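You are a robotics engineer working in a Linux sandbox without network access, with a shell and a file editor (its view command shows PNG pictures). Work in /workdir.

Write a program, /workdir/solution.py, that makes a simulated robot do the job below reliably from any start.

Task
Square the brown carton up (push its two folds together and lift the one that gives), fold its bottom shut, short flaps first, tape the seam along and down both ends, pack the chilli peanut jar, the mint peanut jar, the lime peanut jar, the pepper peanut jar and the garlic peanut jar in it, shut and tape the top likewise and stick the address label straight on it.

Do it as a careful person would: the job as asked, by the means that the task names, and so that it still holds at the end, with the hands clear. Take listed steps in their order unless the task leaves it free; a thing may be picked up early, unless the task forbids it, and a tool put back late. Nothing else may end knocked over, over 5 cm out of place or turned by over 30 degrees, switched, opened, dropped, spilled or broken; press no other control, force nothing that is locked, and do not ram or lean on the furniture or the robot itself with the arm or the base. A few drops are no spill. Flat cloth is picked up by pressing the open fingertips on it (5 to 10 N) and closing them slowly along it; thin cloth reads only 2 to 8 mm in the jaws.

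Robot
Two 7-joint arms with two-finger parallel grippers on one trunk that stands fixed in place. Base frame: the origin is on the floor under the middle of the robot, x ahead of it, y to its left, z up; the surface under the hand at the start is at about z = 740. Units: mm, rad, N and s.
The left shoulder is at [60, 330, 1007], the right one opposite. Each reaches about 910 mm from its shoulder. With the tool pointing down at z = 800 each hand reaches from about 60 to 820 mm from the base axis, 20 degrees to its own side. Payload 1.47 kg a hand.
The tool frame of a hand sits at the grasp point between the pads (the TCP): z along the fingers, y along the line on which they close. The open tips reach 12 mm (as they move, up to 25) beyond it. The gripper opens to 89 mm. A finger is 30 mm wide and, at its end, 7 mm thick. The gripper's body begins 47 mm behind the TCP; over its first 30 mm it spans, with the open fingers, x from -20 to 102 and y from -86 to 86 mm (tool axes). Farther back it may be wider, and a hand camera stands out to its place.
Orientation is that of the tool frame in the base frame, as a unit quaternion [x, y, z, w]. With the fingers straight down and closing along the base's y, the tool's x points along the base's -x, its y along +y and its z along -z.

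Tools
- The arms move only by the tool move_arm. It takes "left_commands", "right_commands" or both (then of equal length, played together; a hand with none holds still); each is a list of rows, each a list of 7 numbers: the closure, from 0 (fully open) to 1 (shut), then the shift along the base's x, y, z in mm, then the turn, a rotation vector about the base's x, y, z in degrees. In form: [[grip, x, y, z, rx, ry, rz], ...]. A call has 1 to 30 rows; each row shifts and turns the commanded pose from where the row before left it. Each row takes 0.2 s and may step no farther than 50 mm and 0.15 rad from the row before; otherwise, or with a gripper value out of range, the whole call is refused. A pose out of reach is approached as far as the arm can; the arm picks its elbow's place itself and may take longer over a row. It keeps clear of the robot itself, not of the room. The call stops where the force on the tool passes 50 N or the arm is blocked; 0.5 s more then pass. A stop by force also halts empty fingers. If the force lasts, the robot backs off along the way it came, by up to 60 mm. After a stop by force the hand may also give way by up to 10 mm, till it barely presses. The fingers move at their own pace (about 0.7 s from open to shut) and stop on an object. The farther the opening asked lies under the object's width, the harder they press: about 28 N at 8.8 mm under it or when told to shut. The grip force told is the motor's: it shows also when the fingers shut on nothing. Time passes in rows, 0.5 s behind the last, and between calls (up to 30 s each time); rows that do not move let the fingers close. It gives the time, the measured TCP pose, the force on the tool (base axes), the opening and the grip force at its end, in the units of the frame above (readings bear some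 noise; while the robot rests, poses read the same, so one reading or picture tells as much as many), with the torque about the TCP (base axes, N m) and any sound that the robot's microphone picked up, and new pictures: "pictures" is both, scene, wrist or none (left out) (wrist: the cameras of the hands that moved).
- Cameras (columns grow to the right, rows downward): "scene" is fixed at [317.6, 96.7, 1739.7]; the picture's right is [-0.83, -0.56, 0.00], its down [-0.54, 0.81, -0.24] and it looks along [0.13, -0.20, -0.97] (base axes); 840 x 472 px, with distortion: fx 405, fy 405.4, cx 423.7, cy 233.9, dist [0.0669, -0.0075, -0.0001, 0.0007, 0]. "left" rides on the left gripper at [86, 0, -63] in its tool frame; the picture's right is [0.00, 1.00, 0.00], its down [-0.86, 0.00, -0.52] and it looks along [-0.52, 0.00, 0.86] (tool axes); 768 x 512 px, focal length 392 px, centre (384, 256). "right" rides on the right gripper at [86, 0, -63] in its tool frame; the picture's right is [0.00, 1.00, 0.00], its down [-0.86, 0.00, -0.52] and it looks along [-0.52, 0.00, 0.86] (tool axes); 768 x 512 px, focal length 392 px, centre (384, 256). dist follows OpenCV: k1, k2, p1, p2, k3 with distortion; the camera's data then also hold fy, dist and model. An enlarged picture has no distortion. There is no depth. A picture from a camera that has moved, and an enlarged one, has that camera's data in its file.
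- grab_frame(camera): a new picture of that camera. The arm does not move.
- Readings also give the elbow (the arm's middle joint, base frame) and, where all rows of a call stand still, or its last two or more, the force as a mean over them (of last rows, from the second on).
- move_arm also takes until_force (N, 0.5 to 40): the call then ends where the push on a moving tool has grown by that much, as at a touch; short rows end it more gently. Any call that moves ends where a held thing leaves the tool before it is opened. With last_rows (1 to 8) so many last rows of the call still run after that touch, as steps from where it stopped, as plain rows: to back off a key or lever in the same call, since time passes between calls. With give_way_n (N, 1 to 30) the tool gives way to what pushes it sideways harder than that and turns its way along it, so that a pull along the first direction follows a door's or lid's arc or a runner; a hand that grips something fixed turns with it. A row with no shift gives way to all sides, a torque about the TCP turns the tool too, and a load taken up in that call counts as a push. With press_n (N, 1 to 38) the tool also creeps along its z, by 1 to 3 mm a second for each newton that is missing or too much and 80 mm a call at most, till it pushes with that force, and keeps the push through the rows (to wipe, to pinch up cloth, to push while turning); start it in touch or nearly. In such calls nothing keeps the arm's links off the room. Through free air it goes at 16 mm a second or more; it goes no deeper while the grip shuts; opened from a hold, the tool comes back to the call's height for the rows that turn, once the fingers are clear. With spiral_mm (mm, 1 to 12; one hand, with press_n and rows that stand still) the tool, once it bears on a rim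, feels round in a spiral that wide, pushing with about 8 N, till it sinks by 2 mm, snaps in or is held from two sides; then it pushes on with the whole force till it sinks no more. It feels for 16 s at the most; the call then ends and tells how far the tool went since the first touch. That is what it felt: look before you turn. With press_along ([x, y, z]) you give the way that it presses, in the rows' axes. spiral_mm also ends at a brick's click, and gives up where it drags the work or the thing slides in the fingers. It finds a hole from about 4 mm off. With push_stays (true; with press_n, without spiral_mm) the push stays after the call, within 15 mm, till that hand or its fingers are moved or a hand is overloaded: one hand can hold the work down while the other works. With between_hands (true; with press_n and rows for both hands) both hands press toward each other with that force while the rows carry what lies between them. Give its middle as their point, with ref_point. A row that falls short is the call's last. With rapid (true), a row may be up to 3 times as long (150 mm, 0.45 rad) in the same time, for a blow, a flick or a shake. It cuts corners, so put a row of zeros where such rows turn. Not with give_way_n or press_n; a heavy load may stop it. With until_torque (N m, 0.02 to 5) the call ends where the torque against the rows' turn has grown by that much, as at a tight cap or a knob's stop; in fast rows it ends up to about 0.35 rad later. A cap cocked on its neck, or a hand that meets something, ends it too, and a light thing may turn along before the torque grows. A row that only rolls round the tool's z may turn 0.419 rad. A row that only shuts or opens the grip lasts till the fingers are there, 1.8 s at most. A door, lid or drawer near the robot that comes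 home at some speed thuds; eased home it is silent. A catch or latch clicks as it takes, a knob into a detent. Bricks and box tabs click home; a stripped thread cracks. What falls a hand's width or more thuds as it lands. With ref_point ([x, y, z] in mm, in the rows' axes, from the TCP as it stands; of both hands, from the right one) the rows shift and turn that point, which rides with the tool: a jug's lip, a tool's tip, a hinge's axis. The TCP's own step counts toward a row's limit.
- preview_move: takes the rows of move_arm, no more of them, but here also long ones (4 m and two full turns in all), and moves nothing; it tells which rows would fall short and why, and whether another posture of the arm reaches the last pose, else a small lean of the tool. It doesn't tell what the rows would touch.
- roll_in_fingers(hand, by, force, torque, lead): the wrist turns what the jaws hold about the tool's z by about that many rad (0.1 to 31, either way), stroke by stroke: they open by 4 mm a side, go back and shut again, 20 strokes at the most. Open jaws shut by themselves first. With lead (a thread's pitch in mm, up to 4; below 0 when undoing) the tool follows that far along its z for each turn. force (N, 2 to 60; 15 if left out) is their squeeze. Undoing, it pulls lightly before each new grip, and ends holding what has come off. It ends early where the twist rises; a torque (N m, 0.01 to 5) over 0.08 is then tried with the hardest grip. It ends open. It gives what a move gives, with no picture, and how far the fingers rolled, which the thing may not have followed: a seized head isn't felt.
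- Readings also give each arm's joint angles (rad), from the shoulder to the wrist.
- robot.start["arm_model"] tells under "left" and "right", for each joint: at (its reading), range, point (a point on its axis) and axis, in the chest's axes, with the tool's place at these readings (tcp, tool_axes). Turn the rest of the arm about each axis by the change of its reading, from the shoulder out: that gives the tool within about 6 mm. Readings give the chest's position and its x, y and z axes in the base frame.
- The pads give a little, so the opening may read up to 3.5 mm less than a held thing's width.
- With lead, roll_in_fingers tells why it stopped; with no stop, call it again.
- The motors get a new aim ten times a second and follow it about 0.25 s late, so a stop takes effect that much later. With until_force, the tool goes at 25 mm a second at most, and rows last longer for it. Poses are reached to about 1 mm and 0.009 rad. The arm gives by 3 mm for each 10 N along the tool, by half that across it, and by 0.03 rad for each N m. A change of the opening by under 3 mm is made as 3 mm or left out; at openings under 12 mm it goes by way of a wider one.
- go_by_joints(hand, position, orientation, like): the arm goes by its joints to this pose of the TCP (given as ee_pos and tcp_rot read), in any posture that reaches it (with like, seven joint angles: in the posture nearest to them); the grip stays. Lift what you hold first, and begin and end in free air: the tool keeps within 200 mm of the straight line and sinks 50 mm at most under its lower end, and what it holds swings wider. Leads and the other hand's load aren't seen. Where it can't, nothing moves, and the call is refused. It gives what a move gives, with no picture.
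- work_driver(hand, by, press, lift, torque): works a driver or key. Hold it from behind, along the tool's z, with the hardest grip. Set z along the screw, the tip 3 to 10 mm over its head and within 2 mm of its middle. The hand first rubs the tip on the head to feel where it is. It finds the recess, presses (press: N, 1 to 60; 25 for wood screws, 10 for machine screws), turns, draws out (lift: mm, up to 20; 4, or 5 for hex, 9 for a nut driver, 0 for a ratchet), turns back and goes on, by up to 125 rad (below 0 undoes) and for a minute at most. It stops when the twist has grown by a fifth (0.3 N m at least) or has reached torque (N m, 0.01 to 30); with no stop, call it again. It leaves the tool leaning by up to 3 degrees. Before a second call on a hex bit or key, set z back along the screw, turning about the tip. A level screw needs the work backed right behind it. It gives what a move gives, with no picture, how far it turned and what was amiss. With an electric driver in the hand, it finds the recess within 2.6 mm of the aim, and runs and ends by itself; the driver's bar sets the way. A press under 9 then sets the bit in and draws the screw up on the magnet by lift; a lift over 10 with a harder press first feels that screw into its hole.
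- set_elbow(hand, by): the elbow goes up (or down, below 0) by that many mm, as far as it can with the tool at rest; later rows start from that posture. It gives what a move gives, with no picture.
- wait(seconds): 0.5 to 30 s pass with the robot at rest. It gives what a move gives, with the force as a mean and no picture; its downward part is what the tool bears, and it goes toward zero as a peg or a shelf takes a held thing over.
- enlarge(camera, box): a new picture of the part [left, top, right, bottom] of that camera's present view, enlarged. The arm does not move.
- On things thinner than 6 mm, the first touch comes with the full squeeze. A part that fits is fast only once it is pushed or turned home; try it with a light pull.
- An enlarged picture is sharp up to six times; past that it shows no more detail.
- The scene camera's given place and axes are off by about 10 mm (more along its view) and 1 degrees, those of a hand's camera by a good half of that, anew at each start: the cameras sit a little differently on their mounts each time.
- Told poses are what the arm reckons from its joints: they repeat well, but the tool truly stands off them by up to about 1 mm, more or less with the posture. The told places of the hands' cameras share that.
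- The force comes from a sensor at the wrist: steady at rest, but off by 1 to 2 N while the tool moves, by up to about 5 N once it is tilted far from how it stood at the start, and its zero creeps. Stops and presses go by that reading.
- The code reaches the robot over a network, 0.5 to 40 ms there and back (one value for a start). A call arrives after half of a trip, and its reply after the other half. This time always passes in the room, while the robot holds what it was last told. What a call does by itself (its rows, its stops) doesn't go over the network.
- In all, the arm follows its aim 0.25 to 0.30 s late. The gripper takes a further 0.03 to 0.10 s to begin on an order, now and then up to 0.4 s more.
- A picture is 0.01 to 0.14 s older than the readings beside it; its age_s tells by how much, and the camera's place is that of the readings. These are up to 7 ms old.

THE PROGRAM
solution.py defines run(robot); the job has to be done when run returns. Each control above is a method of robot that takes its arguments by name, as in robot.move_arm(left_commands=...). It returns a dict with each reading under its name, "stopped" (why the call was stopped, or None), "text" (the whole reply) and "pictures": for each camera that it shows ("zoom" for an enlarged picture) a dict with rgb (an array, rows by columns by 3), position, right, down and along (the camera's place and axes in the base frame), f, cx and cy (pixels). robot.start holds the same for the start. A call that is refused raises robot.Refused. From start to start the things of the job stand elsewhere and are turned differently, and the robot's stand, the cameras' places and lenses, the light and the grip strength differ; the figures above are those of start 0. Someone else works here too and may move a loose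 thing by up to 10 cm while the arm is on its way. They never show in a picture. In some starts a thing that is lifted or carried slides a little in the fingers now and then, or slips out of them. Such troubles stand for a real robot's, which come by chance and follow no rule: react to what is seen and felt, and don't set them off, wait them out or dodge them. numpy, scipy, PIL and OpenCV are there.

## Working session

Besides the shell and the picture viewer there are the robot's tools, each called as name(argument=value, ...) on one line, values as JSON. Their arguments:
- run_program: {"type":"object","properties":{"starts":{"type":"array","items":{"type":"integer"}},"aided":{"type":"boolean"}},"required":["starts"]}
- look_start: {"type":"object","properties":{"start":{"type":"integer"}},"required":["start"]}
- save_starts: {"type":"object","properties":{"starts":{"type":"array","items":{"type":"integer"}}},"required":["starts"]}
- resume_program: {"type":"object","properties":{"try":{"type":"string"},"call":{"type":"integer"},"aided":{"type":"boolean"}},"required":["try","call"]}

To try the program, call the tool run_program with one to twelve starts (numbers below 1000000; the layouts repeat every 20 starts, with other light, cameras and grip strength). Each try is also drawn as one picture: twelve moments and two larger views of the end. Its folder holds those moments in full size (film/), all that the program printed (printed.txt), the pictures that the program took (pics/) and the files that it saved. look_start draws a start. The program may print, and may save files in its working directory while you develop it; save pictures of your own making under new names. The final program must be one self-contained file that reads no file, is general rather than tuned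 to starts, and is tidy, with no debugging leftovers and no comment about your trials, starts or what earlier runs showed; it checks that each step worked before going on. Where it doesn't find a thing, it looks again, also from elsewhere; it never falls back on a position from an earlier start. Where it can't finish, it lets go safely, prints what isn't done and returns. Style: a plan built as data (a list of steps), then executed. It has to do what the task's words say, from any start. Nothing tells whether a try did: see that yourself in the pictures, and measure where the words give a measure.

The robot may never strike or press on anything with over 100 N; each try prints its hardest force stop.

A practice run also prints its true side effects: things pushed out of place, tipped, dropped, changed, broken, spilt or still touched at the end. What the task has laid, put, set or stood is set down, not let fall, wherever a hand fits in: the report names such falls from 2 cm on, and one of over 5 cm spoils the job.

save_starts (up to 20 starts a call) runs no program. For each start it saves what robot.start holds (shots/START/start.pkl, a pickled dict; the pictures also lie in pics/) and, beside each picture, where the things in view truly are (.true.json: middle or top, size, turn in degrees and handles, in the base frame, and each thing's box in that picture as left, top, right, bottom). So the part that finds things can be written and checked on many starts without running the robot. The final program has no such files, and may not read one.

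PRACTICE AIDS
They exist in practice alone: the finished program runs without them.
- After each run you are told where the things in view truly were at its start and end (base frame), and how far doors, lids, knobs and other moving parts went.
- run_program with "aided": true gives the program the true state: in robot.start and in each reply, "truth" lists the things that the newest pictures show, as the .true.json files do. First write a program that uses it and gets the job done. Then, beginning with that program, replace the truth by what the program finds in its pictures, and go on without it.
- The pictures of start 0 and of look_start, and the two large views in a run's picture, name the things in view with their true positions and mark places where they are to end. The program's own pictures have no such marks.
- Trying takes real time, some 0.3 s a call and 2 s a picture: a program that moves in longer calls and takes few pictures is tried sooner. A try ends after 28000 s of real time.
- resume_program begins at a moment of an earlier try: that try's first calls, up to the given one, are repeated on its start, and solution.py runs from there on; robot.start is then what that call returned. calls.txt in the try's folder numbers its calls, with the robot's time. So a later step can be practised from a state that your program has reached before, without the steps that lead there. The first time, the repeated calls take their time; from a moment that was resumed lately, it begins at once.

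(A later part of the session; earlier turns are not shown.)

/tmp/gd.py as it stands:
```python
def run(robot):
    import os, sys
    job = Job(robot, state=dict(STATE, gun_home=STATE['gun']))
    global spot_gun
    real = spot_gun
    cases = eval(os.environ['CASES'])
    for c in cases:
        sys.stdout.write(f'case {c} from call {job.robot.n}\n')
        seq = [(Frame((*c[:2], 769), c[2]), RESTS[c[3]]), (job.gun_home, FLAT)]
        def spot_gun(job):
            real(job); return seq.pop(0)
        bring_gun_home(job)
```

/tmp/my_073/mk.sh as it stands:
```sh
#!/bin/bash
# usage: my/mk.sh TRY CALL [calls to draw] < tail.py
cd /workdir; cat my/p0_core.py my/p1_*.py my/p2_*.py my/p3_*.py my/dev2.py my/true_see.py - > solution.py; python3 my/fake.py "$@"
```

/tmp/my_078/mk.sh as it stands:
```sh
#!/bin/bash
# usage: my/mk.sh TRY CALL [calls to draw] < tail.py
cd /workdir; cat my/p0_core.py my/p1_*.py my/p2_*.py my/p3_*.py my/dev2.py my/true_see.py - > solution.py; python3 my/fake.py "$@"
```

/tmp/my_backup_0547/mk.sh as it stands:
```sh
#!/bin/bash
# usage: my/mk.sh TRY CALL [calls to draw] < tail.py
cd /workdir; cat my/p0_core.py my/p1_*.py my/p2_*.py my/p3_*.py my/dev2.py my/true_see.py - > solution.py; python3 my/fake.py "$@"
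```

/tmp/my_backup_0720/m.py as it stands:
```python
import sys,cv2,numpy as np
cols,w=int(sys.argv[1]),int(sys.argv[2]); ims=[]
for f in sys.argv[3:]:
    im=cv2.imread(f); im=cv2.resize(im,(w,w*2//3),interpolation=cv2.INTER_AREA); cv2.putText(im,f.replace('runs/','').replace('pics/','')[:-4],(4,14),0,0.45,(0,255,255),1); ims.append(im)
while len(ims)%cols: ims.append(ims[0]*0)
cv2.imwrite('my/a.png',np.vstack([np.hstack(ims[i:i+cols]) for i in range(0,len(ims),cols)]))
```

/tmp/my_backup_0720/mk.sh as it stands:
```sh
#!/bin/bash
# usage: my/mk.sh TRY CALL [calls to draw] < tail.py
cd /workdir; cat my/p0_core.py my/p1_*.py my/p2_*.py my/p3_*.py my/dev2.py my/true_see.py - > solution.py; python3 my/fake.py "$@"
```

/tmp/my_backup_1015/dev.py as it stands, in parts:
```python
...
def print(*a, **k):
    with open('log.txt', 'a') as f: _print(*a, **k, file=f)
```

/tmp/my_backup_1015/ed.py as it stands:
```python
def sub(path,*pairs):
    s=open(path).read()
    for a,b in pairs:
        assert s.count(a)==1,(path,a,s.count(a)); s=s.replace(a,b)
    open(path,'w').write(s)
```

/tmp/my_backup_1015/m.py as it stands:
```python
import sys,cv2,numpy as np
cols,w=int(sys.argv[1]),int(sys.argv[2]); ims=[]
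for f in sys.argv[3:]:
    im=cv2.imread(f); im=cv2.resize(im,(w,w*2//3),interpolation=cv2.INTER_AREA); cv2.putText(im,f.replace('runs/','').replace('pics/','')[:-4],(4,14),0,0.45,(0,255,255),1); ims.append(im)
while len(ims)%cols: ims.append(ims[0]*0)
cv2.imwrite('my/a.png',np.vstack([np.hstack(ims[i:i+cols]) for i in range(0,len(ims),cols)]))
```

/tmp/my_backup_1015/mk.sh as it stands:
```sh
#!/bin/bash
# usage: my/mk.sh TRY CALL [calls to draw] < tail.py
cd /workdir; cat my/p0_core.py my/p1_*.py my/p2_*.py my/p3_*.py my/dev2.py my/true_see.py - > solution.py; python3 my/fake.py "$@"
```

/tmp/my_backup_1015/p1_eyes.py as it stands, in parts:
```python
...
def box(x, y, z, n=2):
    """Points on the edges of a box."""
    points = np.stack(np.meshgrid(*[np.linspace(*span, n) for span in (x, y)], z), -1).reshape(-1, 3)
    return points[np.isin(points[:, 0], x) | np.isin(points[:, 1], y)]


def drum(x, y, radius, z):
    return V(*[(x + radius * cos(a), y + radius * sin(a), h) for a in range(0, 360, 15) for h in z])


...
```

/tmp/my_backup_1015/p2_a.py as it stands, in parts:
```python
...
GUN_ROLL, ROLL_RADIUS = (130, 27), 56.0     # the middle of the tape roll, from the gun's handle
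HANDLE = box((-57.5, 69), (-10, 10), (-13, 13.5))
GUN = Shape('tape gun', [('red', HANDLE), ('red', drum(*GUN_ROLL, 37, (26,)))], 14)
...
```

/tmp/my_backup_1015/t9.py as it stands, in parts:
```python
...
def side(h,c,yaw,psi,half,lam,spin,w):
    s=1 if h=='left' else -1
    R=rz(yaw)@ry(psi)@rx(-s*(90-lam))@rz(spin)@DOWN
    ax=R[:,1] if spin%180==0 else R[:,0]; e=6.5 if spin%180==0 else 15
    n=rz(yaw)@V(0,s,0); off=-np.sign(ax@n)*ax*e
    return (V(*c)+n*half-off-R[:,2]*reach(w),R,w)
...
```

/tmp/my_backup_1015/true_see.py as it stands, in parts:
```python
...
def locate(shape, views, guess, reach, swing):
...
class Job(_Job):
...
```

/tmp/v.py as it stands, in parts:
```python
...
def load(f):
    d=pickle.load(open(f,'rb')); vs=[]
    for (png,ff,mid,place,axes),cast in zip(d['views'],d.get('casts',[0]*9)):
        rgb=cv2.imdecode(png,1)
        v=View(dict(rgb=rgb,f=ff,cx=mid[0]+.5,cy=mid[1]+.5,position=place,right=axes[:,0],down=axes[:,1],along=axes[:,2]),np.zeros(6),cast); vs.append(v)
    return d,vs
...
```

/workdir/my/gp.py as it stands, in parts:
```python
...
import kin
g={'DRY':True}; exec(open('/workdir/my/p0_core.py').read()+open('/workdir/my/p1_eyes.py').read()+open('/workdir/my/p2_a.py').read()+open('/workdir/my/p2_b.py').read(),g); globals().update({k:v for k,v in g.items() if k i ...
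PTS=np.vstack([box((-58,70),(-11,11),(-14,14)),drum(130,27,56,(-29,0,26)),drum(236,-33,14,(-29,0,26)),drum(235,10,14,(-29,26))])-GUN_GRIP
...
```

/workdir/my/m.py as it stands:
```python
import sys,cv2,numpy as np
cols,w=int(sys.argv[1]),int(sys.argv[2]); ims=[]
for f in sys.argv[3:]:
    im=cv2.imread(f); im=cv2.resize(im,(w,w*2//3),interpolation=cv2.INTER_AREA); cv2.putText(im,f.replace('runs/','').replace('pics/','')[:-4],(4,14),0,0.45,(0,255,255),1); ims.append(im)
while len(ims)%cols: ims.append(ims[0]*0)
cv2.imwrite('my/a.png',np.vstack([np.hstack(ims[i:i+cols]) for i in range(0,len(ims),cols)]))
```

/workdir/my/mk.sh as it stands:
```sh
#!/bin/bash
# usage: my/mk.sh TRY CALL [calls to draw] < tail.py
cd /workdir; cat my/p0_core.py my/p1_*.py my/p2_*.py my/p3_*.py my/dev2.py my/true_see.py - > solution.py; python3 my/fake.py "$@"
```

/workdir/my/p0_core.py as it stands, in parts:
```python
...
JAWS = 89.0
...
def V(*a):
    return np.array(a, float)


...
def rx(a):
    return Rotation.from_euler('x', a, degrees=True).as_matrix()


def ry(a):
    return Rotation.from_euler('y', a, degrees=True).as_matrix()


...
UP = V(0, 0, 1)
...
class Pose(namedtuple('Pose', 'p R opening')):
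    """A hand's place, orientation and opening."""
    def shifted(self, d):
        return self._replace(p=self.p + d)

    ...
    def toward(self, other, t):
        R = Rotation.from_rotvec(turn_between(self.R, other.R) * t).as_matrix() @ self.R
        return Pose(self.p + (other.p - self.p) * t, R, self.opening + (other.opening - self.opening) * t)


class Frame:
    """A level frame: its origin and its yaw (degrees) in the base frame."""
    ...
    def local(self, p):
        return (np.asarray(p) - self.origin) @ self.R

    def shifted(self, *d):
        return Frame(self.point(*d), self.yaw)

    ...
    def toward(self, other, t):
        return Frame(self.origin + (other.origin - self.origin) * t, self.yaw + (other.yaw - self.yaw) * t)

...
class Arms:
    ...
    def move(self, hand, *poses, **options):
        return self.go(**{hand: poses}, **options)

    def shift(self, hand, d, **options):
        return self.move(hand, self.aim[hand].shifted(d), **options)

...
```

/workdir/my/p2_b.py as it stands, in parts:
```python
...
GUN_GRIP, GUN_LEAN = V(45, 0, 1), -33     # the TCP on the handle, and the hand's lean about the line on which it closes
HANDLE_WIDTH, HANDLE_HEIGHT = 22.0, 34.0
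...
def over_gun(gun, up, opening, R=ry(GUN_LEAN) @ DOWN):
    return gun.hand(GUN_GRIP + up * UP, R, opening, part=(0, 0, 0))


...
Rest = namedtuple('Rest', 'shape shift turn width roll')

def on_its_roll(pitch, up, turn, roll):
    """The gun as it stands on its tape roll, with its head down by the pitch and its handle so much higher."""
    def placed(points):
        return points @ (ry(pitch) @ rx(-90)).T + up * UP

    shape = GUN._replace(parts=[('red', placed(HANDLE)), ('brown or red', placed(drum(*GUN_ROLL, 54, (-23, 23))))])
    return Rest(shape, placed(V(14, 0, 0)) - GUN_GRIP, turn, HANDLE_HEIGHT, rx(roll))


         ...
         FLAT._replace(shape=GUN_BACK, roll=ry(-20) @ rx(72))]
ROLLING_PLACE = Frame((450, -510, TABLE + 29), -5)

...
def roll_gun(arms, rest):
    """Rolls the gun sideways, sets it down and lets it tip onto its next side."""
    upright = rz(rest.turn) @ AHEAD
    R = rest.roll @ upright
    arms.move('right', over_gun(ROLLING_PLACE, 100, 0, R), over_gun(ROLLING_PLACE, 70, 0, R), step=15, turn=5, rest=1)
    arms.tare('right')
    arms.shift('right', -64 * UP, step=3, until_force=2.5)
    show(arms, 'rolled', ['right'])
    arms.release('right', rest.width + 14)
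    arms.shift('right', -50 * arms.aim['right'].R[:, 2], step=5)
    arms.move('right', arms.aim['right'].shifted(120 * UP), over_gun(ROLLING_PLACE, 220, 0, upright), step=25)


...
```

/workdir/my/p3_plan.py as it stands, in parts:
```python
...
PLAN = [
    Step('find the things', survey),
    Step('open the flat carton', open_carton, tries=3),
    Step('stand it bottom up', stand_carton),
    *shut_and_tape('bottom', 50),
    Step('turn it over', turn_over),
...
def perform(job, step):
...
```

run_program(starts=[127,124], aided=true)

```text
start 127: the program ran to its end; ended at 317 s after 151 calls; force stops 0; side effects: none; picture: runs/121_start127/film.png
truly, at the start (base frame, mm): brown carton middle [500.0, -157.0, 742.0], turned -89.0 degrees; chilli peanut jar middle [369.0, 176.0, 788.0], turned -106.0 degrees; brown carton inside top [455.0, -158.0, 838.0], turned -89.0 degrees; mint peanut jar middle [404.0, 79.0, 788.0], turned -97.0 degrees; lime peanut jar middle [461.0, 165.0, 788.0], turned -88.0 degrees; pepper peanut jar middle [496.0, 68.0, 788.0], turned -106.0 degrees; garlic peanut jar middle [552.0, 154.0, 788.0], turned -97.0 degrees; address label middle [683.0, 85.0, 815.0], turned -84.0 degrees; brown carton left bottom flap middle [404.0, -139.0, 749.0], turned to 0.0 degrees (shut 90.0, open 0.0); brown carton left wall middle [499.0, -137.0, 749.0], turned to 2.0 degrees (shut 90.0, open 0.0); brown carton front bottom flap middle [401.0, -159.0, 742.0], turned to 0.0 degrees (shut 90.0, open 0.0); brown carton left top flap middle [594.0, -136.0, 749.0], turned to 0.0 degrees (shut 90.0, open 0.0); brown carton front top flap middle [598.0, -156.0, 742.0], turned to 0.0 degrees (shut 90.0, open 0.0);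 brown carton back bottom flap middle [404.0, -349.0, 752.0], turned to 0.0 degrees (shut 90.0, open 0.0); brown carton back wall middle [503.0, -347.0, 752.0], turned to 178.0 degrees (shut 90.0, open 0.0); jar board middle [455.0, 119.0, 745.0], turned -97.0 degrees
truly, at the end (base frame, mm): brown carton middle [575.0, -86.0, 886.0], turned 137.0 degrees; chilli peanut jar middle [369.0, 176.0, 788.0], turned -106.0 degrees; brown carton inside top [509.0, -156.0, 931.0], turned 137.0 degrees; mint peanut jar middle [404.0, 79.0, 788.0], turned -97.0 degrees; lime peanut jar middle [461.0, 165.0, 788.0], turned -88.0 degrees; pepper peanut jar middle [496.0, 68.0, 788.0], turned -106.0 degrees; garlic peanut jar middle [552.0, 154.0, 788.0], turned -97.0 degrees; address label middle [683.0, 85.0, 815.0], turned -84.0 degrees; brown carton right bottom flap middle [455.0, -108.0, 933.0], turned to 90.0 degrees (shut 90.0, open 0.0); brown carton right wall middle [421.0, -74.0, 886.0], turned to 88.0 degrees (shut 90.0, open 0.0); brown carton front bottom flap middle [542.0, -121.0, 937.0], turned to 90.2 degrees (shut 90.0, open 0.0); red tape gun middle [506.0, -535.0, 769.0], turned -14.0 degrees; brown carton back bottom flap middle [471.0, -187.0, 937.0], turned to 90.1 degrees (shut 90.0, open 0.0); brown carton left bottom flap middle [558.0, -200.0, 933.0], turned to 90.0 degrees (shut 90.0, open 0.0); brown carton right top flap middle [422.0, -75.0, 792.0], turned to 1.1 degrees (shut 90.0, open 0.0); brown carton back wall middle [438.0, -223.0, 886.0], turned to 92.0 degrees (shut 90.0, open 0.0)
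truly, parts that move: brown carton left bottom flap turns from 90 (shut) to 0 (open) degrees: 0 at the start, 0 to 90 on the way, 90 at the end; brown carton left wall turns from 90 (shut) to 0 (open) degrees: 2 at the start, 2 to 128.2 on the way, 88 at the end; brown carton front bottom flap turns from 90 (shut) to 0 (open) degrees: 0 at the start, -5.3 to 90.3 on the way, 90.2 at the end; brown carton left top flap turns from 90 (shut) to 0 (open) degrees: 0 at the start, 0 to 0.2 on the way, 0.2 at the end; brown carton front top flap turns from 90 (shut) to 0 (open) degrees: 0 at the start, 0 to 0 on the way, 0 at the end; brown carton back bottom flap turns from 90 (shut) to 0 (open) degrees: 0 at the start, -5 to 90.3 on the way, 90.1 at the end; brown carton back wall turns from 90 (shut) to 0 (open) degrees: 178 at the start, 51.8 to 178 on the way, 92 at the end; brown carton back top flap turns from 90 (shut) to 0 (open) degrees: 0 at the start, 0 to 2.8 on the way, 2 at the end

start 124: the program ran to its end; ended at 312 s after 151 calls; force stops 0; side effects: none; picture: runs/121_start124/film.png
truly, at the start (base frame, mm): brown carton middle [490.0, -135.0, 742.0], turned -79.0 degrees; chilli peanut jar middle [372.0, 177.0, 788.0], turned -105.0 degrees; brown carton inside top [446.0, -143.0, 838.0], turned -79.0 degrees; mint peanut jar middle [409.0, 81.0, 788.0], turned -96.0 degrees; lime peanut jar middle [464.0, 168.0, 788.0], turned -87.0 degrees; pepper peanut jar middle [501.0, 72.0, 788.0], turned -105.0 degrees; garlic peanut jar middle [556.0, 159.0, 788.0], turned -96.0 degrees; address label middle [681.0, 124.0, 815.0], turned -91.0 degrees; jar board middle [459.0, 122.0, 745.0], turned -96.0 degrees; brown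 carton left bottom flap middle [393.0, -133.0, 749.0], turned to 0.0 degrees (shut 90.0, open 0.0); brown carton left wall middle [486.0, -115.0, 749.0], turned to 2.0 degrees (shut 90.0, open 0.0); brown carton front bottom flap middle [393.0, -154.0, 742.0], turned to 0.0 degrees (shut 90.0, open 0.0); brown carton back bottom flap middle [428.0, -340.0, 752.0], turned to 0.0 degrees (shut 90.0, open 0.0); brown carton left top flap middle [579.0, -98.0, 749.0], turned to 0.0 degrees (shut 90.0, open 0.0); brown carton back wall middle [525.0, -322.0, 752.0], turned to 178.0 degrees (shut 90.0, open 0.0); brown carton front top flap middle [587.0, -117.0, 742.0], turned to 0.0 degrees (shut 90.0, open 0.0)
truly, at the end (base frame, mm): brown carton middle [571.0, -90.0, 886.0], turned 135.0 degrees; chilli peanut jar middle [372.0, 177.0, 788.0], turned -105.0 degrees; brown carton inside top [503.0, -159.0, 931.0], turned 135.0 degrees; mint peanut jar middle [409.0, 81.0, 788.0], turned -96.0 degrees; lime peanut jar middle [464.0, 168.0, 788.0], turned -87.0 degrees; pepper peanut jar middle [501.0, 72.0, 788.0], turned -105.0 degrees; address label middle [681.0, 124.0, 815.0], turned -91.0 degrees; brown carton right bottom flap middle [450.0, -110.0, 933.0], turned to 90.0 degrees (shut 90.0, open 0.0); brown carton right wall middle [417.0, -75.0, 886.0], turned to 88.0 degrees (shut 90.0, open 0.0); brown carton front bottom flap middle [537.0, -125.0, 937.0], turned to 90.2 degrees (shut 90.0, open 0.0); red tape gun middle [492.0, -514.0, 769.0], turned -22.0 degrees; brown carton back bottom flap middle [464.0, -189.0, 937.0], turned to 90.2 degrees (shut 90.0, open 0.0); brown carton left bottom flap middle [550.0, -204.0, 933.0], turned to 90.0 degrees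 (shut 90.0, open 0.0); brown carton back wall middle [430.0, -223.0, 886.0], turned to 92.0 degrees (shut 90.0, open 0.0); brown carton right top flap middle [418.0, -75.0, 792.0], turned to 0.6 degrees (shut 90.0, open 0.0); brown carton left wall middle [584.0, -239.0, 886.0], turned to 88.0 degrees (shut 90.0, open 0.0)
truly, parts that move: brown carton left bottom flap turns from 90 (shut) to 0 (open) degrees: 0 at the start, -0.1 to 90 on the way, 90 at the end; brown carton left wall turns from 90 (shut) to 0 (open) degrees: 2 at the start, 2 to 128 on the way, 88 at the end; brown carton front bottom flap turns from 90 (shut) to 0 (open) degrees: 0 at the start, -5.4 to 90.3 on the way, 90.2 at the end; brown carton back bottom flap turns from 90 (shut) to 0 (open) degrees: 0 at the start, -5.1 to 90.3 on the way, 90.2 at the end; brown carton left top flap turns from 90 (shut) to 0 (open) degrees: 0 at the start, 0 to 0.1 on the way, 0.1 at the end; brown carton back wall turns from 90 (shut) to 0 (open) degrees: 178 at the start, 52 to 178 on the way, 92 at the end; brown carton front top flap turns from 90 (shut) to 0 (open) degrees: 0 at the start, -0.3 to 1.4 on the way, 0.9 at the end; brown carton back top flap turns from 90 (shut) to 0 (open) degrees: 0 at the start, 0 to 6.8 on the way, 2.4 at the end
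```

```bash
cd /workdir; grep "^==\|tape gun" runs/121_start127/log.txt | cut -c1-110; grep "^== 5\|tape gun\|roller" runs/121_start124/log.txt | cut -c1-110
N=$(grep "^== 4" runs/121_start127/log.txt | awk '{print $7}'); echo $N
printf 'STATE = %s\nSTATE.update(gun_home=STATE["gun"], gun=None); LEFT = STATE.pop("aim")["left"]\ndef run(robot):\n    job = Job(robot, state=STATE); job.arms.aim["left"] = Pose(V(*LEFT[0]), np.array(LEFT[1]), 0)\n    for step in PLAN[5:6]: perform(job, step)\n' "$(cat runs/121_start127/job_$N.txt)" | my/mk.sh 121_start127 $N | grep -v "link 8" | cut -c1-150
```

```text
[7] see tape gun [ 411.5 -523.2  769. ] -14.4 fit 0.95 moved 17 err [0.1 1.9 0. ] -0.4 5.8s
== 0 find the things 7 t 13 [0.36, 0.38, 0.01, 1.3, 0.02, 1.38, -0.33] [0.02, 0.22, -0.33, 1.58, 0.46, 1.3, -1
[16] see tape gun [ 410.6 -526.4  769. ] -13.9 fit 0.92 moved 3 err [-0.1 -1.4  0. ] 0.1 1.6s
== 1 open the flat carton 47 t 101 [0.57, 0.25, 0.22, 1.62, -0.08, 1.31, 0.84] [-0.12, -0.07, 0.17, 2.09, 0.62
== 2 stand it bottom up 66 t 138 [-0.04, 0.24, 0.37, 1.69, 0.94, 1.25, -0.42] [-0.6, -0.44, 0.03, 2.36, 0.97, 
== 3 square the carton for shutting its bottom 79 t 154 [0.11, 0.26, 0.67, 1.44, 0.22, 1.48, -1.56] [0.07, 0.1
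== 4 fold its bottom shut 96 t 194 [0.35, 0.25, 0.54, 1.87, -0.23, 0.79, -1.28] [-0.03, -0.32, -0.17, 2.04, 0.
[100] see tape gun [ 408.3 -525.2  769. ] -14.1 fit 0.91 moved 4 err [-2.6 -0.8  0. ] -0.1 1.0s
== 5 take the tape gun 106 t 218 [0.35, 0.25, 0.55, 1.87, -0.23, 0.79, -1.28] [1.97, -1.14, -1.46, 1.4, -0.3, 
== 6 tape its bottom 143 t 295 [0.05, 0.75, 0.65, 1.26, 0.3, 1.39, -1.82] [2.0, -1.08, -1.5, 1.26, -0.27, 1.24
[150] see tape gun [ 408.8 -530.   769. ] -14.2 fit 0.92 moved 5 err [-1.9 -1.5  0. ] -0.2 1.4s
== 7 put the tape gun back 151 t 317 [-0.31, 0.28, 0.7, 1.56, 0.5, 1.65, -1.96] [-0.45, -0.47, -0.07, 2.58, 0.
[7] see tape gun [ 399.9 -491.3  769. ] -22.2 fit 0.95 moved 50 err [-0.4  0.6  0. ] -0.2 3.9s
[16] see tape gun [ 400.7 -493.   769. ] -22.5 fit 0.87 moved 2 err [ 1.  -0.7  0. ] -0.5 1.3s
[98] see tape gun [ 397.2 -491.4  769. ] -22.4 fit 0.89 moved 3 err [-2.8 -0.5  0. ] -0.4 0.8s
== 5 take the tape gun 104 t 210 [0.33, 0.25, 0.57, 1.87, -0.25, 0.8, -1.26] [-1.26, 0.99, 1.58, 1.48, -0.06, 
[107] see roller [ 502.4 -159.5  968.5] -45.2 fit 0.93 moved 2  0.2s
   roller 0.93 aside 1.7 longer 1.8
[150] see tape gun [ 396.4 -493.8  769. ] -22.4 fit 0.90 moved 3 err [-2.4 -0.8  0. ] -0.4 1.0s
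== 7 put the tape gun back 151 t 312 [-0.32, 0.31, 0.74, 1.53, 0.47, 1.66, -1.96] [-1.97, 0.75, 2.11, 2.24, 2.
96
dry ok 32 calls 49 s {'left': array([ 0.3,  0.2,  0.5,  1.9, -0.2,  0.8, -1.3]), 'right': array([ 2. , -1.2, -1.4,  1.4, -0.4,  1.1, -0.4])}
```

resume_program(try="116_start127", call=104, aided=true)

```text
start 127: the program crashed; ended at 428 s after 62 calls; force stops 0; side effects: carton back bottom is still touched; carton front bottom is still touched; picture: runs/122_start127/film.png
truly, at the start (base frame, mm): brown carton middle [500.0, -157.0, 742.0], turned -89.0 degrees; chilli peanut jar middle [369.0, 176.0, 788.0], turned -106.0 degrees; brown carton inside top [455.0, -158.0, 838.0], turned -89.0 degrees; mint peanut jar middle [404.0, 79.0, 788.0], turned -97.0 degrees; lime peanut jar middle [461.0, 165.0, 788.0], turned -88.0 degrees; pepper peanut jar middle [496.0, 68.0, 788.0], turned -106.0 degrees; garlic peanut jar middle [552.0, 154.0, 788.0], turned -97.0 degrees; address label middle [683.0, 85.0, 815.0], turned -84.0 degrees; brown carton left bottom flap middle [404.0, -139.0, 749.0], turned to 0.0 degrees (shut 90.0, open 0.0); brown carton left wall middle [499.0, -137.0, 749.0], turned to 2.0 degrees (shut 90.0, open 0.0); brown carton front bottom flap middle [401.0, -159.0, 742.0], turned to 0.0 degrees (shut 90.0, open 0.0); brown carton left top flap middle [594.0, -136.0, 749.0], turned to 0.0 degrees (shut 90.0, open 0.0); brown carton front top flap middle [598.0, -156.0, 742.0], turned to 0.0 degrees (shut 90.0, open 0.0); brown carton back bottom flap middle [404.0, -349.0, 752.0], turned to 0.0 degrees (shut 90.0, open 0.0); brown carton back wall middle [503.0, -347.0, 752.0], turned to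 178.0 degrees (shut 90.0, open 0.0); jar board middle [455.0, 119.0, 745.0], turned -97.0 degrees
truly, at the end (base frame, mm): brown carton middle [578.0, -85.0, 886.0], turned 136.0 degrees; chilli peanut jar middle [369.0, 176.0, 788.0], turned -106.0 degrees; brown carton inside top [510.0, -155.0, 931.0], turned 136.0 degrees; mint peanut jar middle [404.0, 79.0, 788.0], turned -97.0 degrees; lime peanut jar middle [461.0, 165.0, 788.0], turned -88.0 degrees; pepper peanut jar middle [496.0, 68.0, 788.0], turned -106.0 degrees; garlic peanut jar middle [552.0, 154.0, 788.0], turned -97.0 degrees; address label middle [683.0, 85.0, 815.0], turned -84.0 degrees; brown carton right bottom flap middle [458.0, -106.0, 933.0], turned to 90.0 degrees (shut 90.0, open 0.0); brown carton back bottom flap middle [472.0, -185.0, 937.0], turned to 90.3 degrees (shut 90.0, open 0.0); brown carton right wall middle [424.0, -71.0, 886.0], turned to 88.0 degrees (shut 90.0, open 0.0); brown carton front bottom flap middle [544.0, -120.0, 937.0], turned to 90.2 degrees (shut 90.0, open 0.0); brown carton back wall middle [438.0, -220.0, 886.0], turned to 92.0 degrees (shut 90.0, open 0.0); brown carton left bottom flap middle [558.0, -199.0, 933.0], turned to 90.0 degrees (shut 90.0, open 0.0); red tape gun middle [820.0, -844.0, 769.0], turned 47.0 degrees; brown carton right top flap middle [424.0, -71.0, 792.0], turned to 0.5 degrees (shut 90.0, open 0.0)
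truly, parts that move: brown carton left bottom flap turns from 90 (shut) to 0 (open) degrees: 0 at the start, -0.1 to 90 on the way, 90 at the end; brown carton left wall turns from 90 (shut) to 0 (open) degrees: 2 at the start, 2 to 128.5 on the way, 88 at the end; brown carton front bottom flap turns from 90 (shut) to 0 (open) degrees: 0 at the start, -4.5 to 90.2 on the way, 90.2 at the end; brown carton left top flap turns from 90 (shut) to 0 (open) degrees: 0 at the start, 0 to 0.1 on the way, 0.1 at the end; brown carton front top flap turns from 90 (shut) to 0 (open) degrees: 0 at the start, -1.1 to 1.9 on the way, -0.3 at the end; brown carton back bottom flap turns from 90 (shut) to 0 (open) degrees: 0 at the start, -4.1 to 90.3 on the way, 90.3 at the end; brown carton back wall turns from 90 (shut) to 0 (open) degrees: 178 at the start, 51.5 to 178 on the way, 92 at the end; brown carton back top flap turns from 90 (shut) to 0 (open) degrees: 0 at the start, -0.7 to 3.4 on the way, 2.3 at the end
Traceback (most recent call last):
  File "solution.py", line 1922, in run
    for step in PLAN[5:6]: perform(job, step)
                           ~~~~~~~^^^^^^^^^^^
  File "solution.py", line 1905, in perform
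    try: _perform(job, step)
         ~~~~~~~~^^^^^^^^^^^
  File "solution.py", line 1749, in perform
    return step.action(job, *step.arguments)
           ~~~~~~~~~~~^^^^^^^^^^^^^^^^^^^^^^
  File "solution.py", line 1161, in take_gun
    bring_gun_home(job)
    ~~~~~~~~~~~~~~^^^^^
  File "solution.py", line 1141, in bring_gun_home
    draw_gun_near(arms, gun.shifted(*handle.mean(0)))
    ~~~~~~~~~~~~~^^^^^^^^^^^^^^^^^^^^^^^^^^^^^^^^^^^^
  File "solution.py", line 1114, in draw_gun_near
    if not arms.move('right', before.shifted(70 * UP), before, grip, step=10, until_force=5):
           ~~~~~~~~~^^^^^^^^^^^^^^^^^^^^^^^^^^^^^^^^^^^^^^^^^^^^^^^^^^^^^^^^^^^^^^^^^^^^^^^^
  File "solution.py", line 257, in move
    return self.go(**{hand: poses}, **options)
           ~~~~~~~^^^^^^^^^^^^^^^^^^^^^^^^^^^^
  File "solution.py", line 244, in go
    raise Failed(stopped) if stopped else OutOfReach('a pose is out of reach')
<run_path>.OutOfReach: a pose is out of reach
```

```bash
cd /workdir; grep -v "see tape gun" runs/122_start127/log.txt | cut -c1-200; grep "see tape gun" runs/122_start127/log.txt | awk '{n[$1]++; l[$1]=$0} END{for(k in n) if(n[k]==1) print l[k]}' | sort -V; sed -n '100,$p' runs/122_start127/calls.txt | tr '\n' ';'; python3 my/m.py 4 480 $(ls runs/122_start127/pics/*right.png | tail -16)
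```

```text
   rest 3 [ 821.9 -546.5  769. ] -155 [-44.  11. -10.  69.]
[14] drawn r p[ 661.6 -500.8  793.6] F[ 3.8 -1.3  8.2] w25.2
   rest 3 [ 648.9 -519.   769. ] -151 [-99.  14.  -8.  74.]
   [44 move_arm] stopped in row 19 (right hand): touch
[45] rolled r p[ 493.8 -512.2  789.9] F[0.2 0.2 0.2] w22.1
   rest 3 [ 856.4 -720.5  769. ] -138 [-17.  44.  32.  44.]
   [59 move_arm] right hand out of reach, approached as far as the arm can: row 28 (row 28: the arm is stretched; short by 4.0 mm and 0.0 rad) | heard: thud
FAILED take the tape gun | a pose is out of reach
[59]  l p[ 456.7 -109.4  962. ] F[-0.3  1.6 20.4] w0.0 r p[ 823.4 -704.1  896.7] F[0.2 0.3 4.3] w57.2
   q [0.34, 0.26, 0.55, 1.87, -0.25, 0.78, -1.26] [-0.44, 1.31, -0.06, 0.41, 0.08, 0.81, -1.27]
   [62] carton [578, -85, 886] yaw 136 tilt 90 in [510, -155, 931]  Bb=90 Fb=90 Lb=90 Rb=90 Rt=0 Bw=92 Rw=88
[28] see tape gun [ 661.8 -528.4  769. ] -152.7 fit 0.53 moved 16 err [-1.8  0.3  8. ] -0.7 1.5s
[32] see tape gun [ 675.5 -526.2  769. ] -153.3 fit 0.49 moved 14 err [-14.6   3.4   8. ] -1.3 1.1s
[36] see tape gun [ 676.8 -528.1  769. ] -152.2 fit 0.73 moved 2 err [-14.1   2.8   8. ] 0.8 1.1s
100 204.9 s move_arm;101 206.1 s move_arm;102 208.5 s move_arm;103 215.1 s move_arm;104 217.9 s move_arm;105 218.7 s move_arm;106 221.8 s go_by_joints;107 221.8 s grab_frame;108 223.9 s go_by_joints;109 223.9 s grab_frame;110 225.3 s go_by_joints;111 225.3 s grab_frame;112 258.1 s go_by_joints;113 259.2 s wait;114 272.4 s move_arm;115 274.1 s move_arm;116 275.3 s move_arm;117 281.9 s move_arm;118 283.5 s move_arm;119 285.5 s move_arm;120 287.5 s move_arm;121 289.3 s move_arm;122 290.4 s move_arm;123 291.9 s go_by_joints;124 291.9 s grab_frame;125 293.9 s go_by_joints;126 294.0 s grab_frame;127 296.2 s go_by_joints;128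 296.2 s grab_frame;129 330.8 s go_by_joints;130 332.6 s move_arm;131 333.6 s wait;132 333.6 s grab_frame;133 336.5 s go_by_joints;134 338.3 s move_arm;135 339.3 s wait;136 339.3 s grab_frame;137 341.7 s go_by_joints;138 343.5 s move_arm;139 344.5 s wait;140 344.5 s grab_frame;141 347.4 s move_arm;142 348.6 s move_arm;143 349.8 s move_arm;144 352.2 s move_arm;145 358.4 s move_arm;146 362.6 s move_arm;147 363.6 s wait;148 368.1 s move_arm;149 369.6 s move_arm;150 370.6 s move_arm;151 373.2 s move_arm;152 376.8 s move_arm;153 377.8 s move_arm;154 378.6 s move_arm;155 380.0 s go_by_joints;156 380.0 s grab_frame;157 381.4 s go_by_joints;158 381.4 s grab_frame;159 383.0 s go_by_joints;160 383.0 s grab_frame;161 415.0 s go_by_joints;162 416.0 s wait;163 427.9 s move_arm;164 427.9 s grab_frame;165 428.0 s grab_frame;166 428.0 s grab_frame;
```

View /workdir/my/a.png

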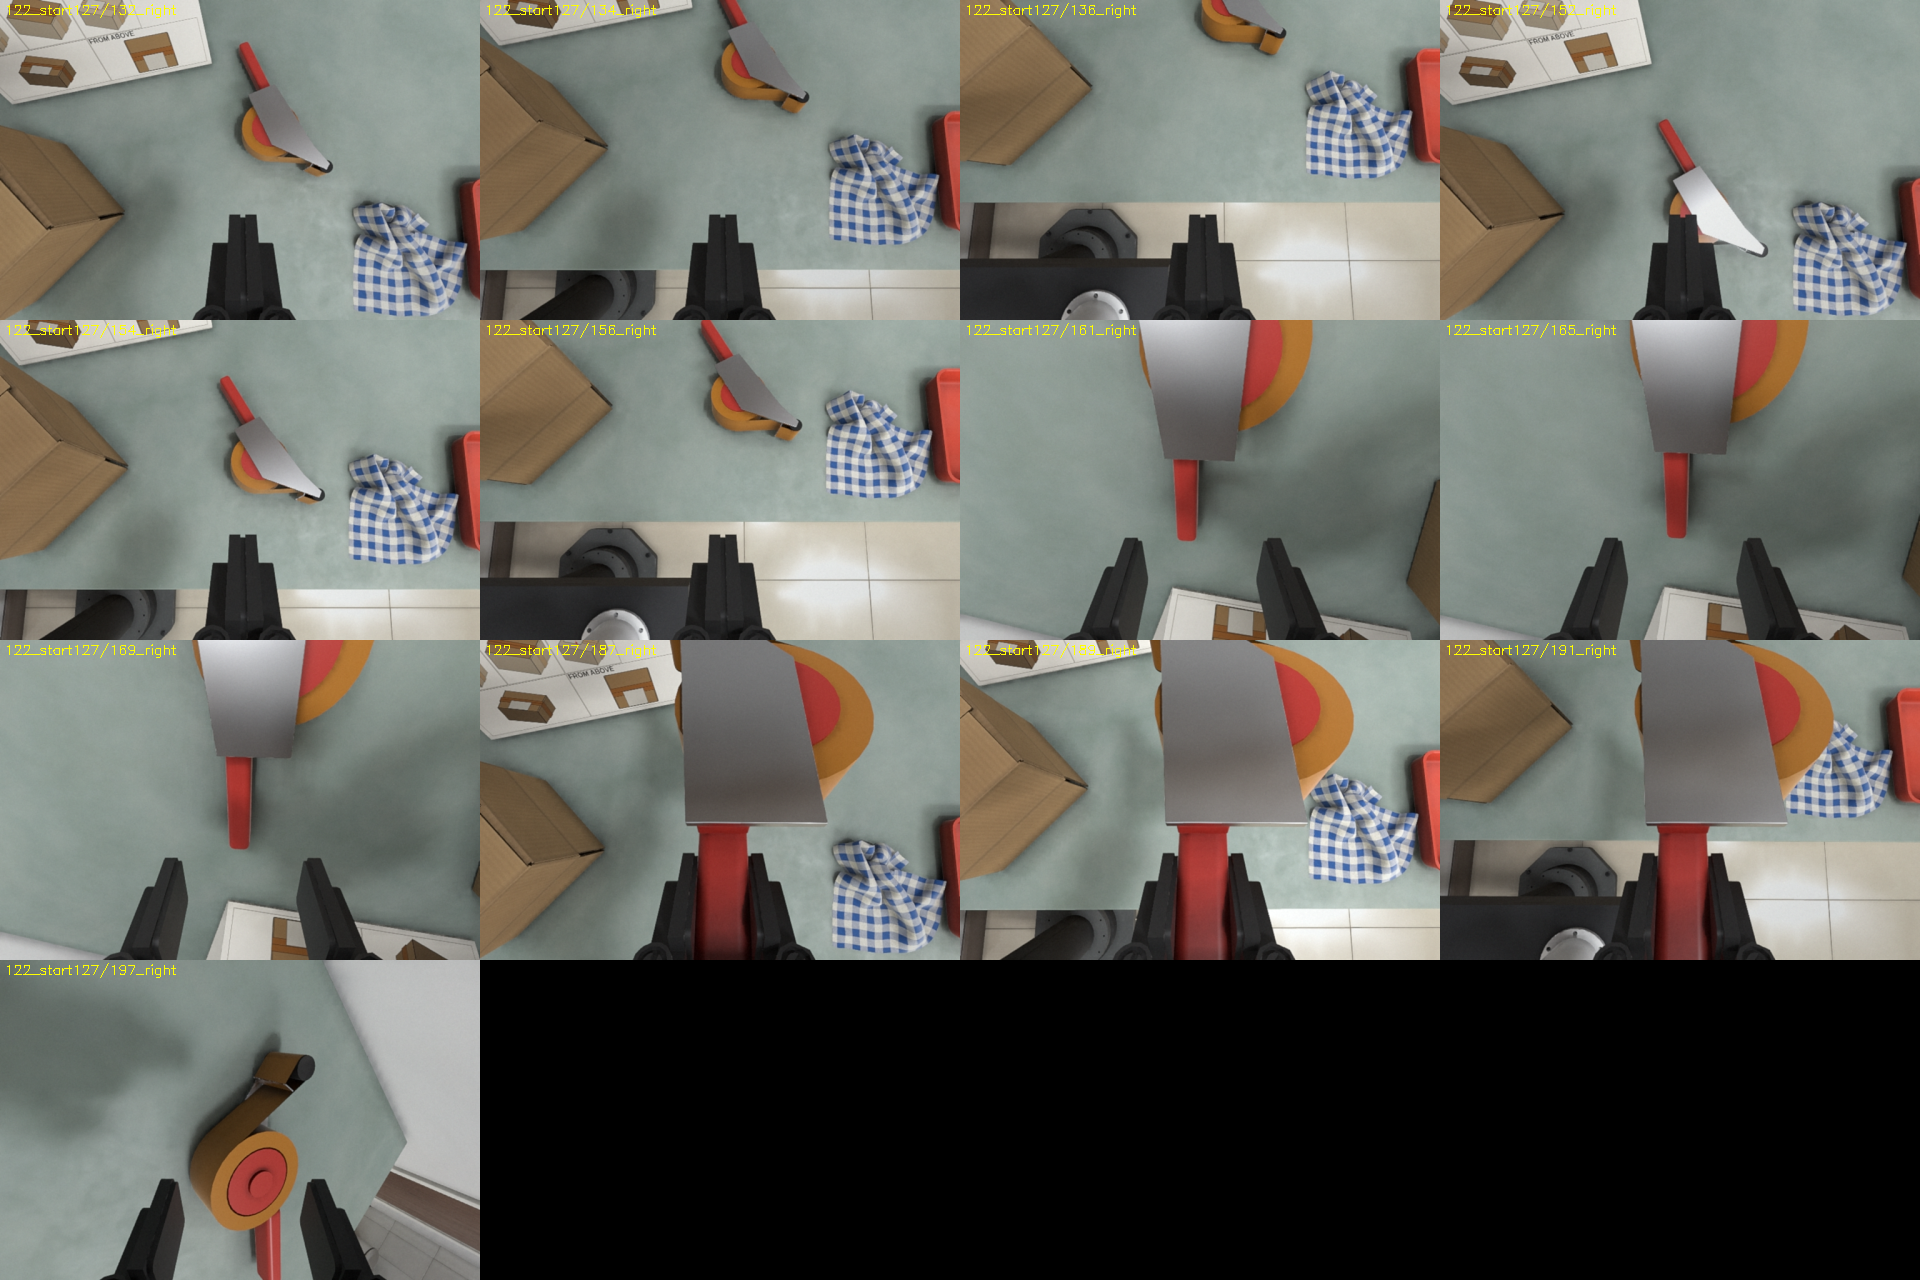

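```bash
cd /workdir; cat /tmp/v2.py; python3 - <<'E'
import json
for l in open('/workdir/runs/122_start127/states.jsonl'):
    s=json.loads(l)
    for t in s.get('truth') or []:
        if t['name']=='red tape gun' and s['call']=='grab_frame': print(s['n'], {k:v for k,v in t.items() if k not in('name','box')})
E
ls runs/122_start127/*.pkl
```

```text
exec(open('/tmp/v.py').read().split("if __name")[0])
rows=[]
for f in sys.argv[2:]:
    d,vs=load(f); v=vs[-1]; L=v.likeness(sys.argv[1]); im=v.rgb[...,::-1].copy()
    for key,col in (('found',(0,0,255)),('true',(0,255,0))):
        if not d[key]: continue
        fr=Frame(*d[key])
        for _,pts in d['shape'][1]:
            px=v.pixels(fr.origin+pts@fr.R.T)
            if len(px)>2: cv2.polylines(im,[cv2.convexHull(px.astype(np.float32)).astype(np.int32)],True,col,2)
    rows.append(cv2.resize(np.vstack([im,cv2.cvtColor(((L+1)*127).astype(np.uint8),cv2.COLOR_GRAY2BGR)]),None,fx=.6,fy=.6,interpolation=cv2.INTER_AREA))
cv2.imwrite('/workdir/my/a.png',np.hstack(rows))
28 {'centre': [570.0, -557.0, 767.0], 'size': [307.0, 125.0, 58.0], 'yaw': -152.0, 'tilt': 176, 'foot_top_z': [727.0, 808.0], 'handles': [[660.0, -529.0, 761.0]]}
32 {'centre': [571.0, -558.0, 767.0], 'size': [307.0, 125.0, 58.0], 'yaw': -152.0, 'tilt': 176, 'foot_top_z': [728.0, 807.0], 'handles': [[661.0, -530.0, 761.0]]}
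36 {'centre': [572.0, -560.0, 767.0], 'size': [307.0, 125.0, 58.0], 'yaw': -153.0, 'tilt': 176, 'foot_top_z': [727.0, 808.0], 'handles': [[663.0, -532.0, 761.0]]}
52 {'centre': [593.0, -540.0, 1097.0], 'size': [307.0, 125.0, 58.0], 'yaw': 0.0, 'tilt': 159, 'foot_top_z': [1015.0, 1179.0], 'handles': [[506.0, -523.0, 1130.0]]}
54 {'centre': [464.0, -541.0, 1099.0], 'size': [307.0, 125.0, 58.0], 'yaw': -1.0, 'tilt': 160, 'foot_top_z': [1018.0, 1179.0], 'handles': [[376.0, -523.0, 1130.0]]}
56 {'centre': [334.0, -541.0, 1098.0], 'size': [307.0, 125.0, 58.0], 'yaw': 0.0, 'tilt': 160, 'foot_top_z': [1018.0, 1178.0], 'handles': [[247.0, -523.0, 1130.0]]}
60 {'centre': [820.0, -844.0, 769.0], 'size': [307.0, 125.0, 58.0], 'yaw': 47.0, 'tilt': 0, 'foot_top_z': [740.0, 798.0], 'handles': [[768.0, -924.0, 769.0]]}
61 {'centre': [820.0, -844.0, 769.0], 'size': [307.0, 125.0, 58.0], 'yaw': 47.0, 'tilt': 0, 'foot_top_z': [740.0, 798.0], 'handles': [[768.0, -924.0, 769.0]]}
62 {'centre': [820.0, -844.0, 769.0], 'size': [307.0, 125.0, 58.0], 'yaw': 47.0, 'tilt': 0, 'foot_top_z': [740.0, 798.0], 'handles': [[768.0, -924.0, 769.0]]}
runs/122_start127/see_007_tape.pkl
runs/122_start127/see_024_tape.pkl
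runs/122_start127/see_028_tape.pkl
runs/122_start127/see_032_tape.pkl
runs/122_start127/see_036_tape.pkl
runs/122_start127/see_056_tape.pkl
```

```bash
cd /workdir; cat /tmp/v.py | head -30; cat > /tmp/t1.py <<'E'
exec(open('/tmp/v.py').read().split("if __name")[0])
P=lambda p: p@(ry(-4)@rx(180)).T-8*UP
for xmax in (55,35,20):
  sh=GUN._replace(parts=[('red',P(np.minimum(HANDLE,xmax))),('brown',P(box((112,148),(68,78),(-24,))))])
  for n in (7,24,28,32,36):
    d,vs=load(f'/workdir/runs/122_start127/see_{n:03d}_tape.pkl')
    true=Frame(*d['true']) if n>24 else Frame((657,-526,761),-152) if n==24 else Frame((810,-535,761),-156)
    f,fit=sh.locate(vs,Frame((*true.origin[:2]+(11,-17),769),true.yaw+8),42,20)
    print(xmax,n,np.round(true.local(f.origin),1),round(f.yaw-true.yaw,1),round(fit,2))
E
python3 /tmp/t1.py
```

```text
import sys,pickle,cv2,numpy as np
sys.path.insert(0,'/workdir')
src=open('/workdir/my/p0_core.py').read()+open('/workdir/my/p1_eyes.py').read()+open('/workdir/my/p2_a.py').read()
exec(src)
def load(f):
    d=pickle.load(open(f,'rb')); vs=[]
    for (png,ff,mid,place,axes),cast in zip(d['views'],d.get('casts',[0]*9)):
        rgb=cv2.imdecode(png,1)
        v=View(dict(rgb=rgb,f=ff,cx=mid[0]+.5,cy=mid[1]+.5,position=place,right=axes[:,0],down=axes[:,1],along=axes[:,2]),np.zeros(6),cast); vs.append(v)
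    return d,vs
if __name__=='__main__':
    rows=[]
    for f in sys.argv[2:]:
        d,vs=load(f); v=vs[-1]; L=v.likeness(sys.argv[1]); print(d['casts'][0])
        rows.append(np.hstack([v.rgb[...,::-1],cv2.cvtColor(((L+1)*127).astype(np.uint8),cv2.COLOR_GRAY2BGR)]))
        fr=Frame(*d['found'])
        for p in ((0,0,13),(-40,0,13),(130+25,27,26),(130-25,27,26),(130,27+47,26),(130,27-47,26)):
            c,r=v.pixels(fr.point(*p)[None])[0].astype(int)
            if 0<=c<768 and 0<=r<512: l=v.logs[r-2:r+3,c-2:c+3].mean((0,1)); print(p,v.rgb[r,c],'r %.2f b %.2f'%(l[0]-l[1],l[2]-l[1]))
    cv2.imwrite('/workdir/my/a.png',np.vstack(rows))
55 7 [ 5.3 18.2  8. ] 2.3 0.6
55 24 [-1.1 -7.8  8. ] 0.8 0.79
55 28 [-3.3  0.2  8. ] -0.4 0.59
55 32 [-4.   2.6  8. ] -0.8 0.64
55 36 [-16.7   2.2   8. ] 3.1 0.8
35 7 [ 9.8 18.6  8. ] 2.3 0.86
35 24 [ 0.5 -8.3  8. ] 0.4 0.82
35 28 [-3.4  0.1  8. ] -0.4 0.84
35 32 [-1.1  2.4  8. ] -0.8 0.87
35 36 [2.4 1.4 8. ] -0.1 0.86
20 7 [12.4 18.8  8. ] 2.4 0.89
20 24 [ 0.9 -6.3  8. ] 4.4 0.86
20 28 [-3.   0.1  8. ] -0.4 0.84
20 32 [-3.5  2.4  8. ] -0.7 0.83
20 36 [-2.5  1.3  8. ] 0.0 0.77
```

```bash
cd /workdir; cat > /tmp/e4.py <<'E'
exec(open('/workdir/my/ed.py').read())
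s = open('/workdir/my/p2_b.py').read()
a, b = s.index('def on_its_roll'), s.index('ROLLING_PLACE = ')
s = s[:a] + '''def tipped(pitch, roll, up, *parts):
    return [points @ (ry(pitch) @ rx(roll)).T + up * UP for points in parts]


def on_its_roll(pitch, up, turn, roll):
    """The gun as it stands on its tape roll, with its head down by the pitch and its handle so much higher."""
    handle, tape, grip = tipped(pitch, -90, up, HANDLE, drum(*GUN_ROLL, 54, (-23, 23)), V(14, 0, 0))
    shape = GUN._replace(parts=[('red', handle), ('brown or red', tape)])
    return Rest(shape, grip - GUN_GRIP, turn, HANDLE_HEIGHT, rx(roll))


def plate_up():
    """The gun as it lies under its side plate, which hides all but the handle's end and the rim of the roll."""
    handle, rim, grip = tipped(-4, 180, -8, np.minimum(HANDLE, 35), box((112, 148), (68, 78), (-24,)), V(35, 0, -3))
    shape = GUN._replace(parts=[('red', handle), ('brown', rim)])
    return Rest(shape, grip - GUN_GRIP, 0, HANDLE_WIDTH, ry(-20) @ rx(72))


FLAT = Rest(GUN, V(0, 0, 0), 0, HANDLE_WIDTH, None)
RESTS = [FLAT, on_its_roll(-20, 3, 180, 45), on_its_roll(49, 137, 0, 72), plate_up()]
''' + s[b:]
open('/workdir/my/p2_b.py', 'w').write(s)
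sub('/workdir/my/p2_b.py',
("""    arms.shift('right', -50 * arms.aim['right'].R[:, 2], step=5)
    arms.move('right', arms.aim['right'].shifted(120 * UP), over_gun(ROLLING_PLACE, 220, 0, upright), step=25)
""", """    free = arms.aim['right'].toward(Pose(arms.aim['right'].p + 20 * UP, upright, JAWS), 0.45)
    drawn = free.shifted(-60 * free.R[:, 2])
    arms.move('right', free, drawn, step=5, turn=3)
    arms.move('right', drawn.shifted(120 * UP), over_gun(ROLLING_PLACE, 220, free.opening, upright), step=25)
"""),
("Rolls the gun sideways, sets it down and lets it tip onto its next side.", "Rolls the gun sideways, sets it down, lets it tip onto its next side and turns the fingers out from under it."))
E
python3 /tmp/e4.py
cat > my/g127.sh <<'E'
cd /workdir; printf 'STATE = %s\nSTATE.update(gun_home=STATE["gun"], gun=None); LEFT = STATE.pop("aim")["left"]\ndef run(robot):\n    job = Job(robot, state=STATE); job.arms.aim["left"] = Pose(V(*LEFT[0]), np.array(LEFT[1]), 0)\n    with suppress(Failed):\n      for step in PLAN[5:%s]: perform(job, step)\n' "$(cat runs/121_start127/job_96.txt)" $1 | my/mk.sh 121_start127 96 | grep -v "link 8" | cut -c1-150
E
(printf 'STATE = %s\n' "$(cat runs/093_start205/job_94.txt)"; cat /tmp/gd.py) | CASES="[(650,-535,-156,3),(560,-500,150,1),(560,-500,30,2)]" my/mk.sh 093_start205 94 | cut -c1-220; bash my/g127.sh 8
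```

```text
case (650, -535, -156, 3) from call 0
case (560, -500, 150, 1) from call 44
case (560, -500, 30, 2) from call 90
dry ok 135 calls 216 s {'left': array([ 0.3,  0.2,  0.6,  1.9, -0.2,  0.8, -1.3]), 'right': array([-0.4, -0.2, -0.1,  2.1, -0. ,  1.2, -0.6])}
dry ok 81 calls 142 s {'left': array([-0.3,  0.3,  0.7,  1.6,  0.5,  1.6, -2. ]), 'right': array([-0.4, -0.5, -0.1,  2.6,  0.2,  0.5,  2.7])}
```

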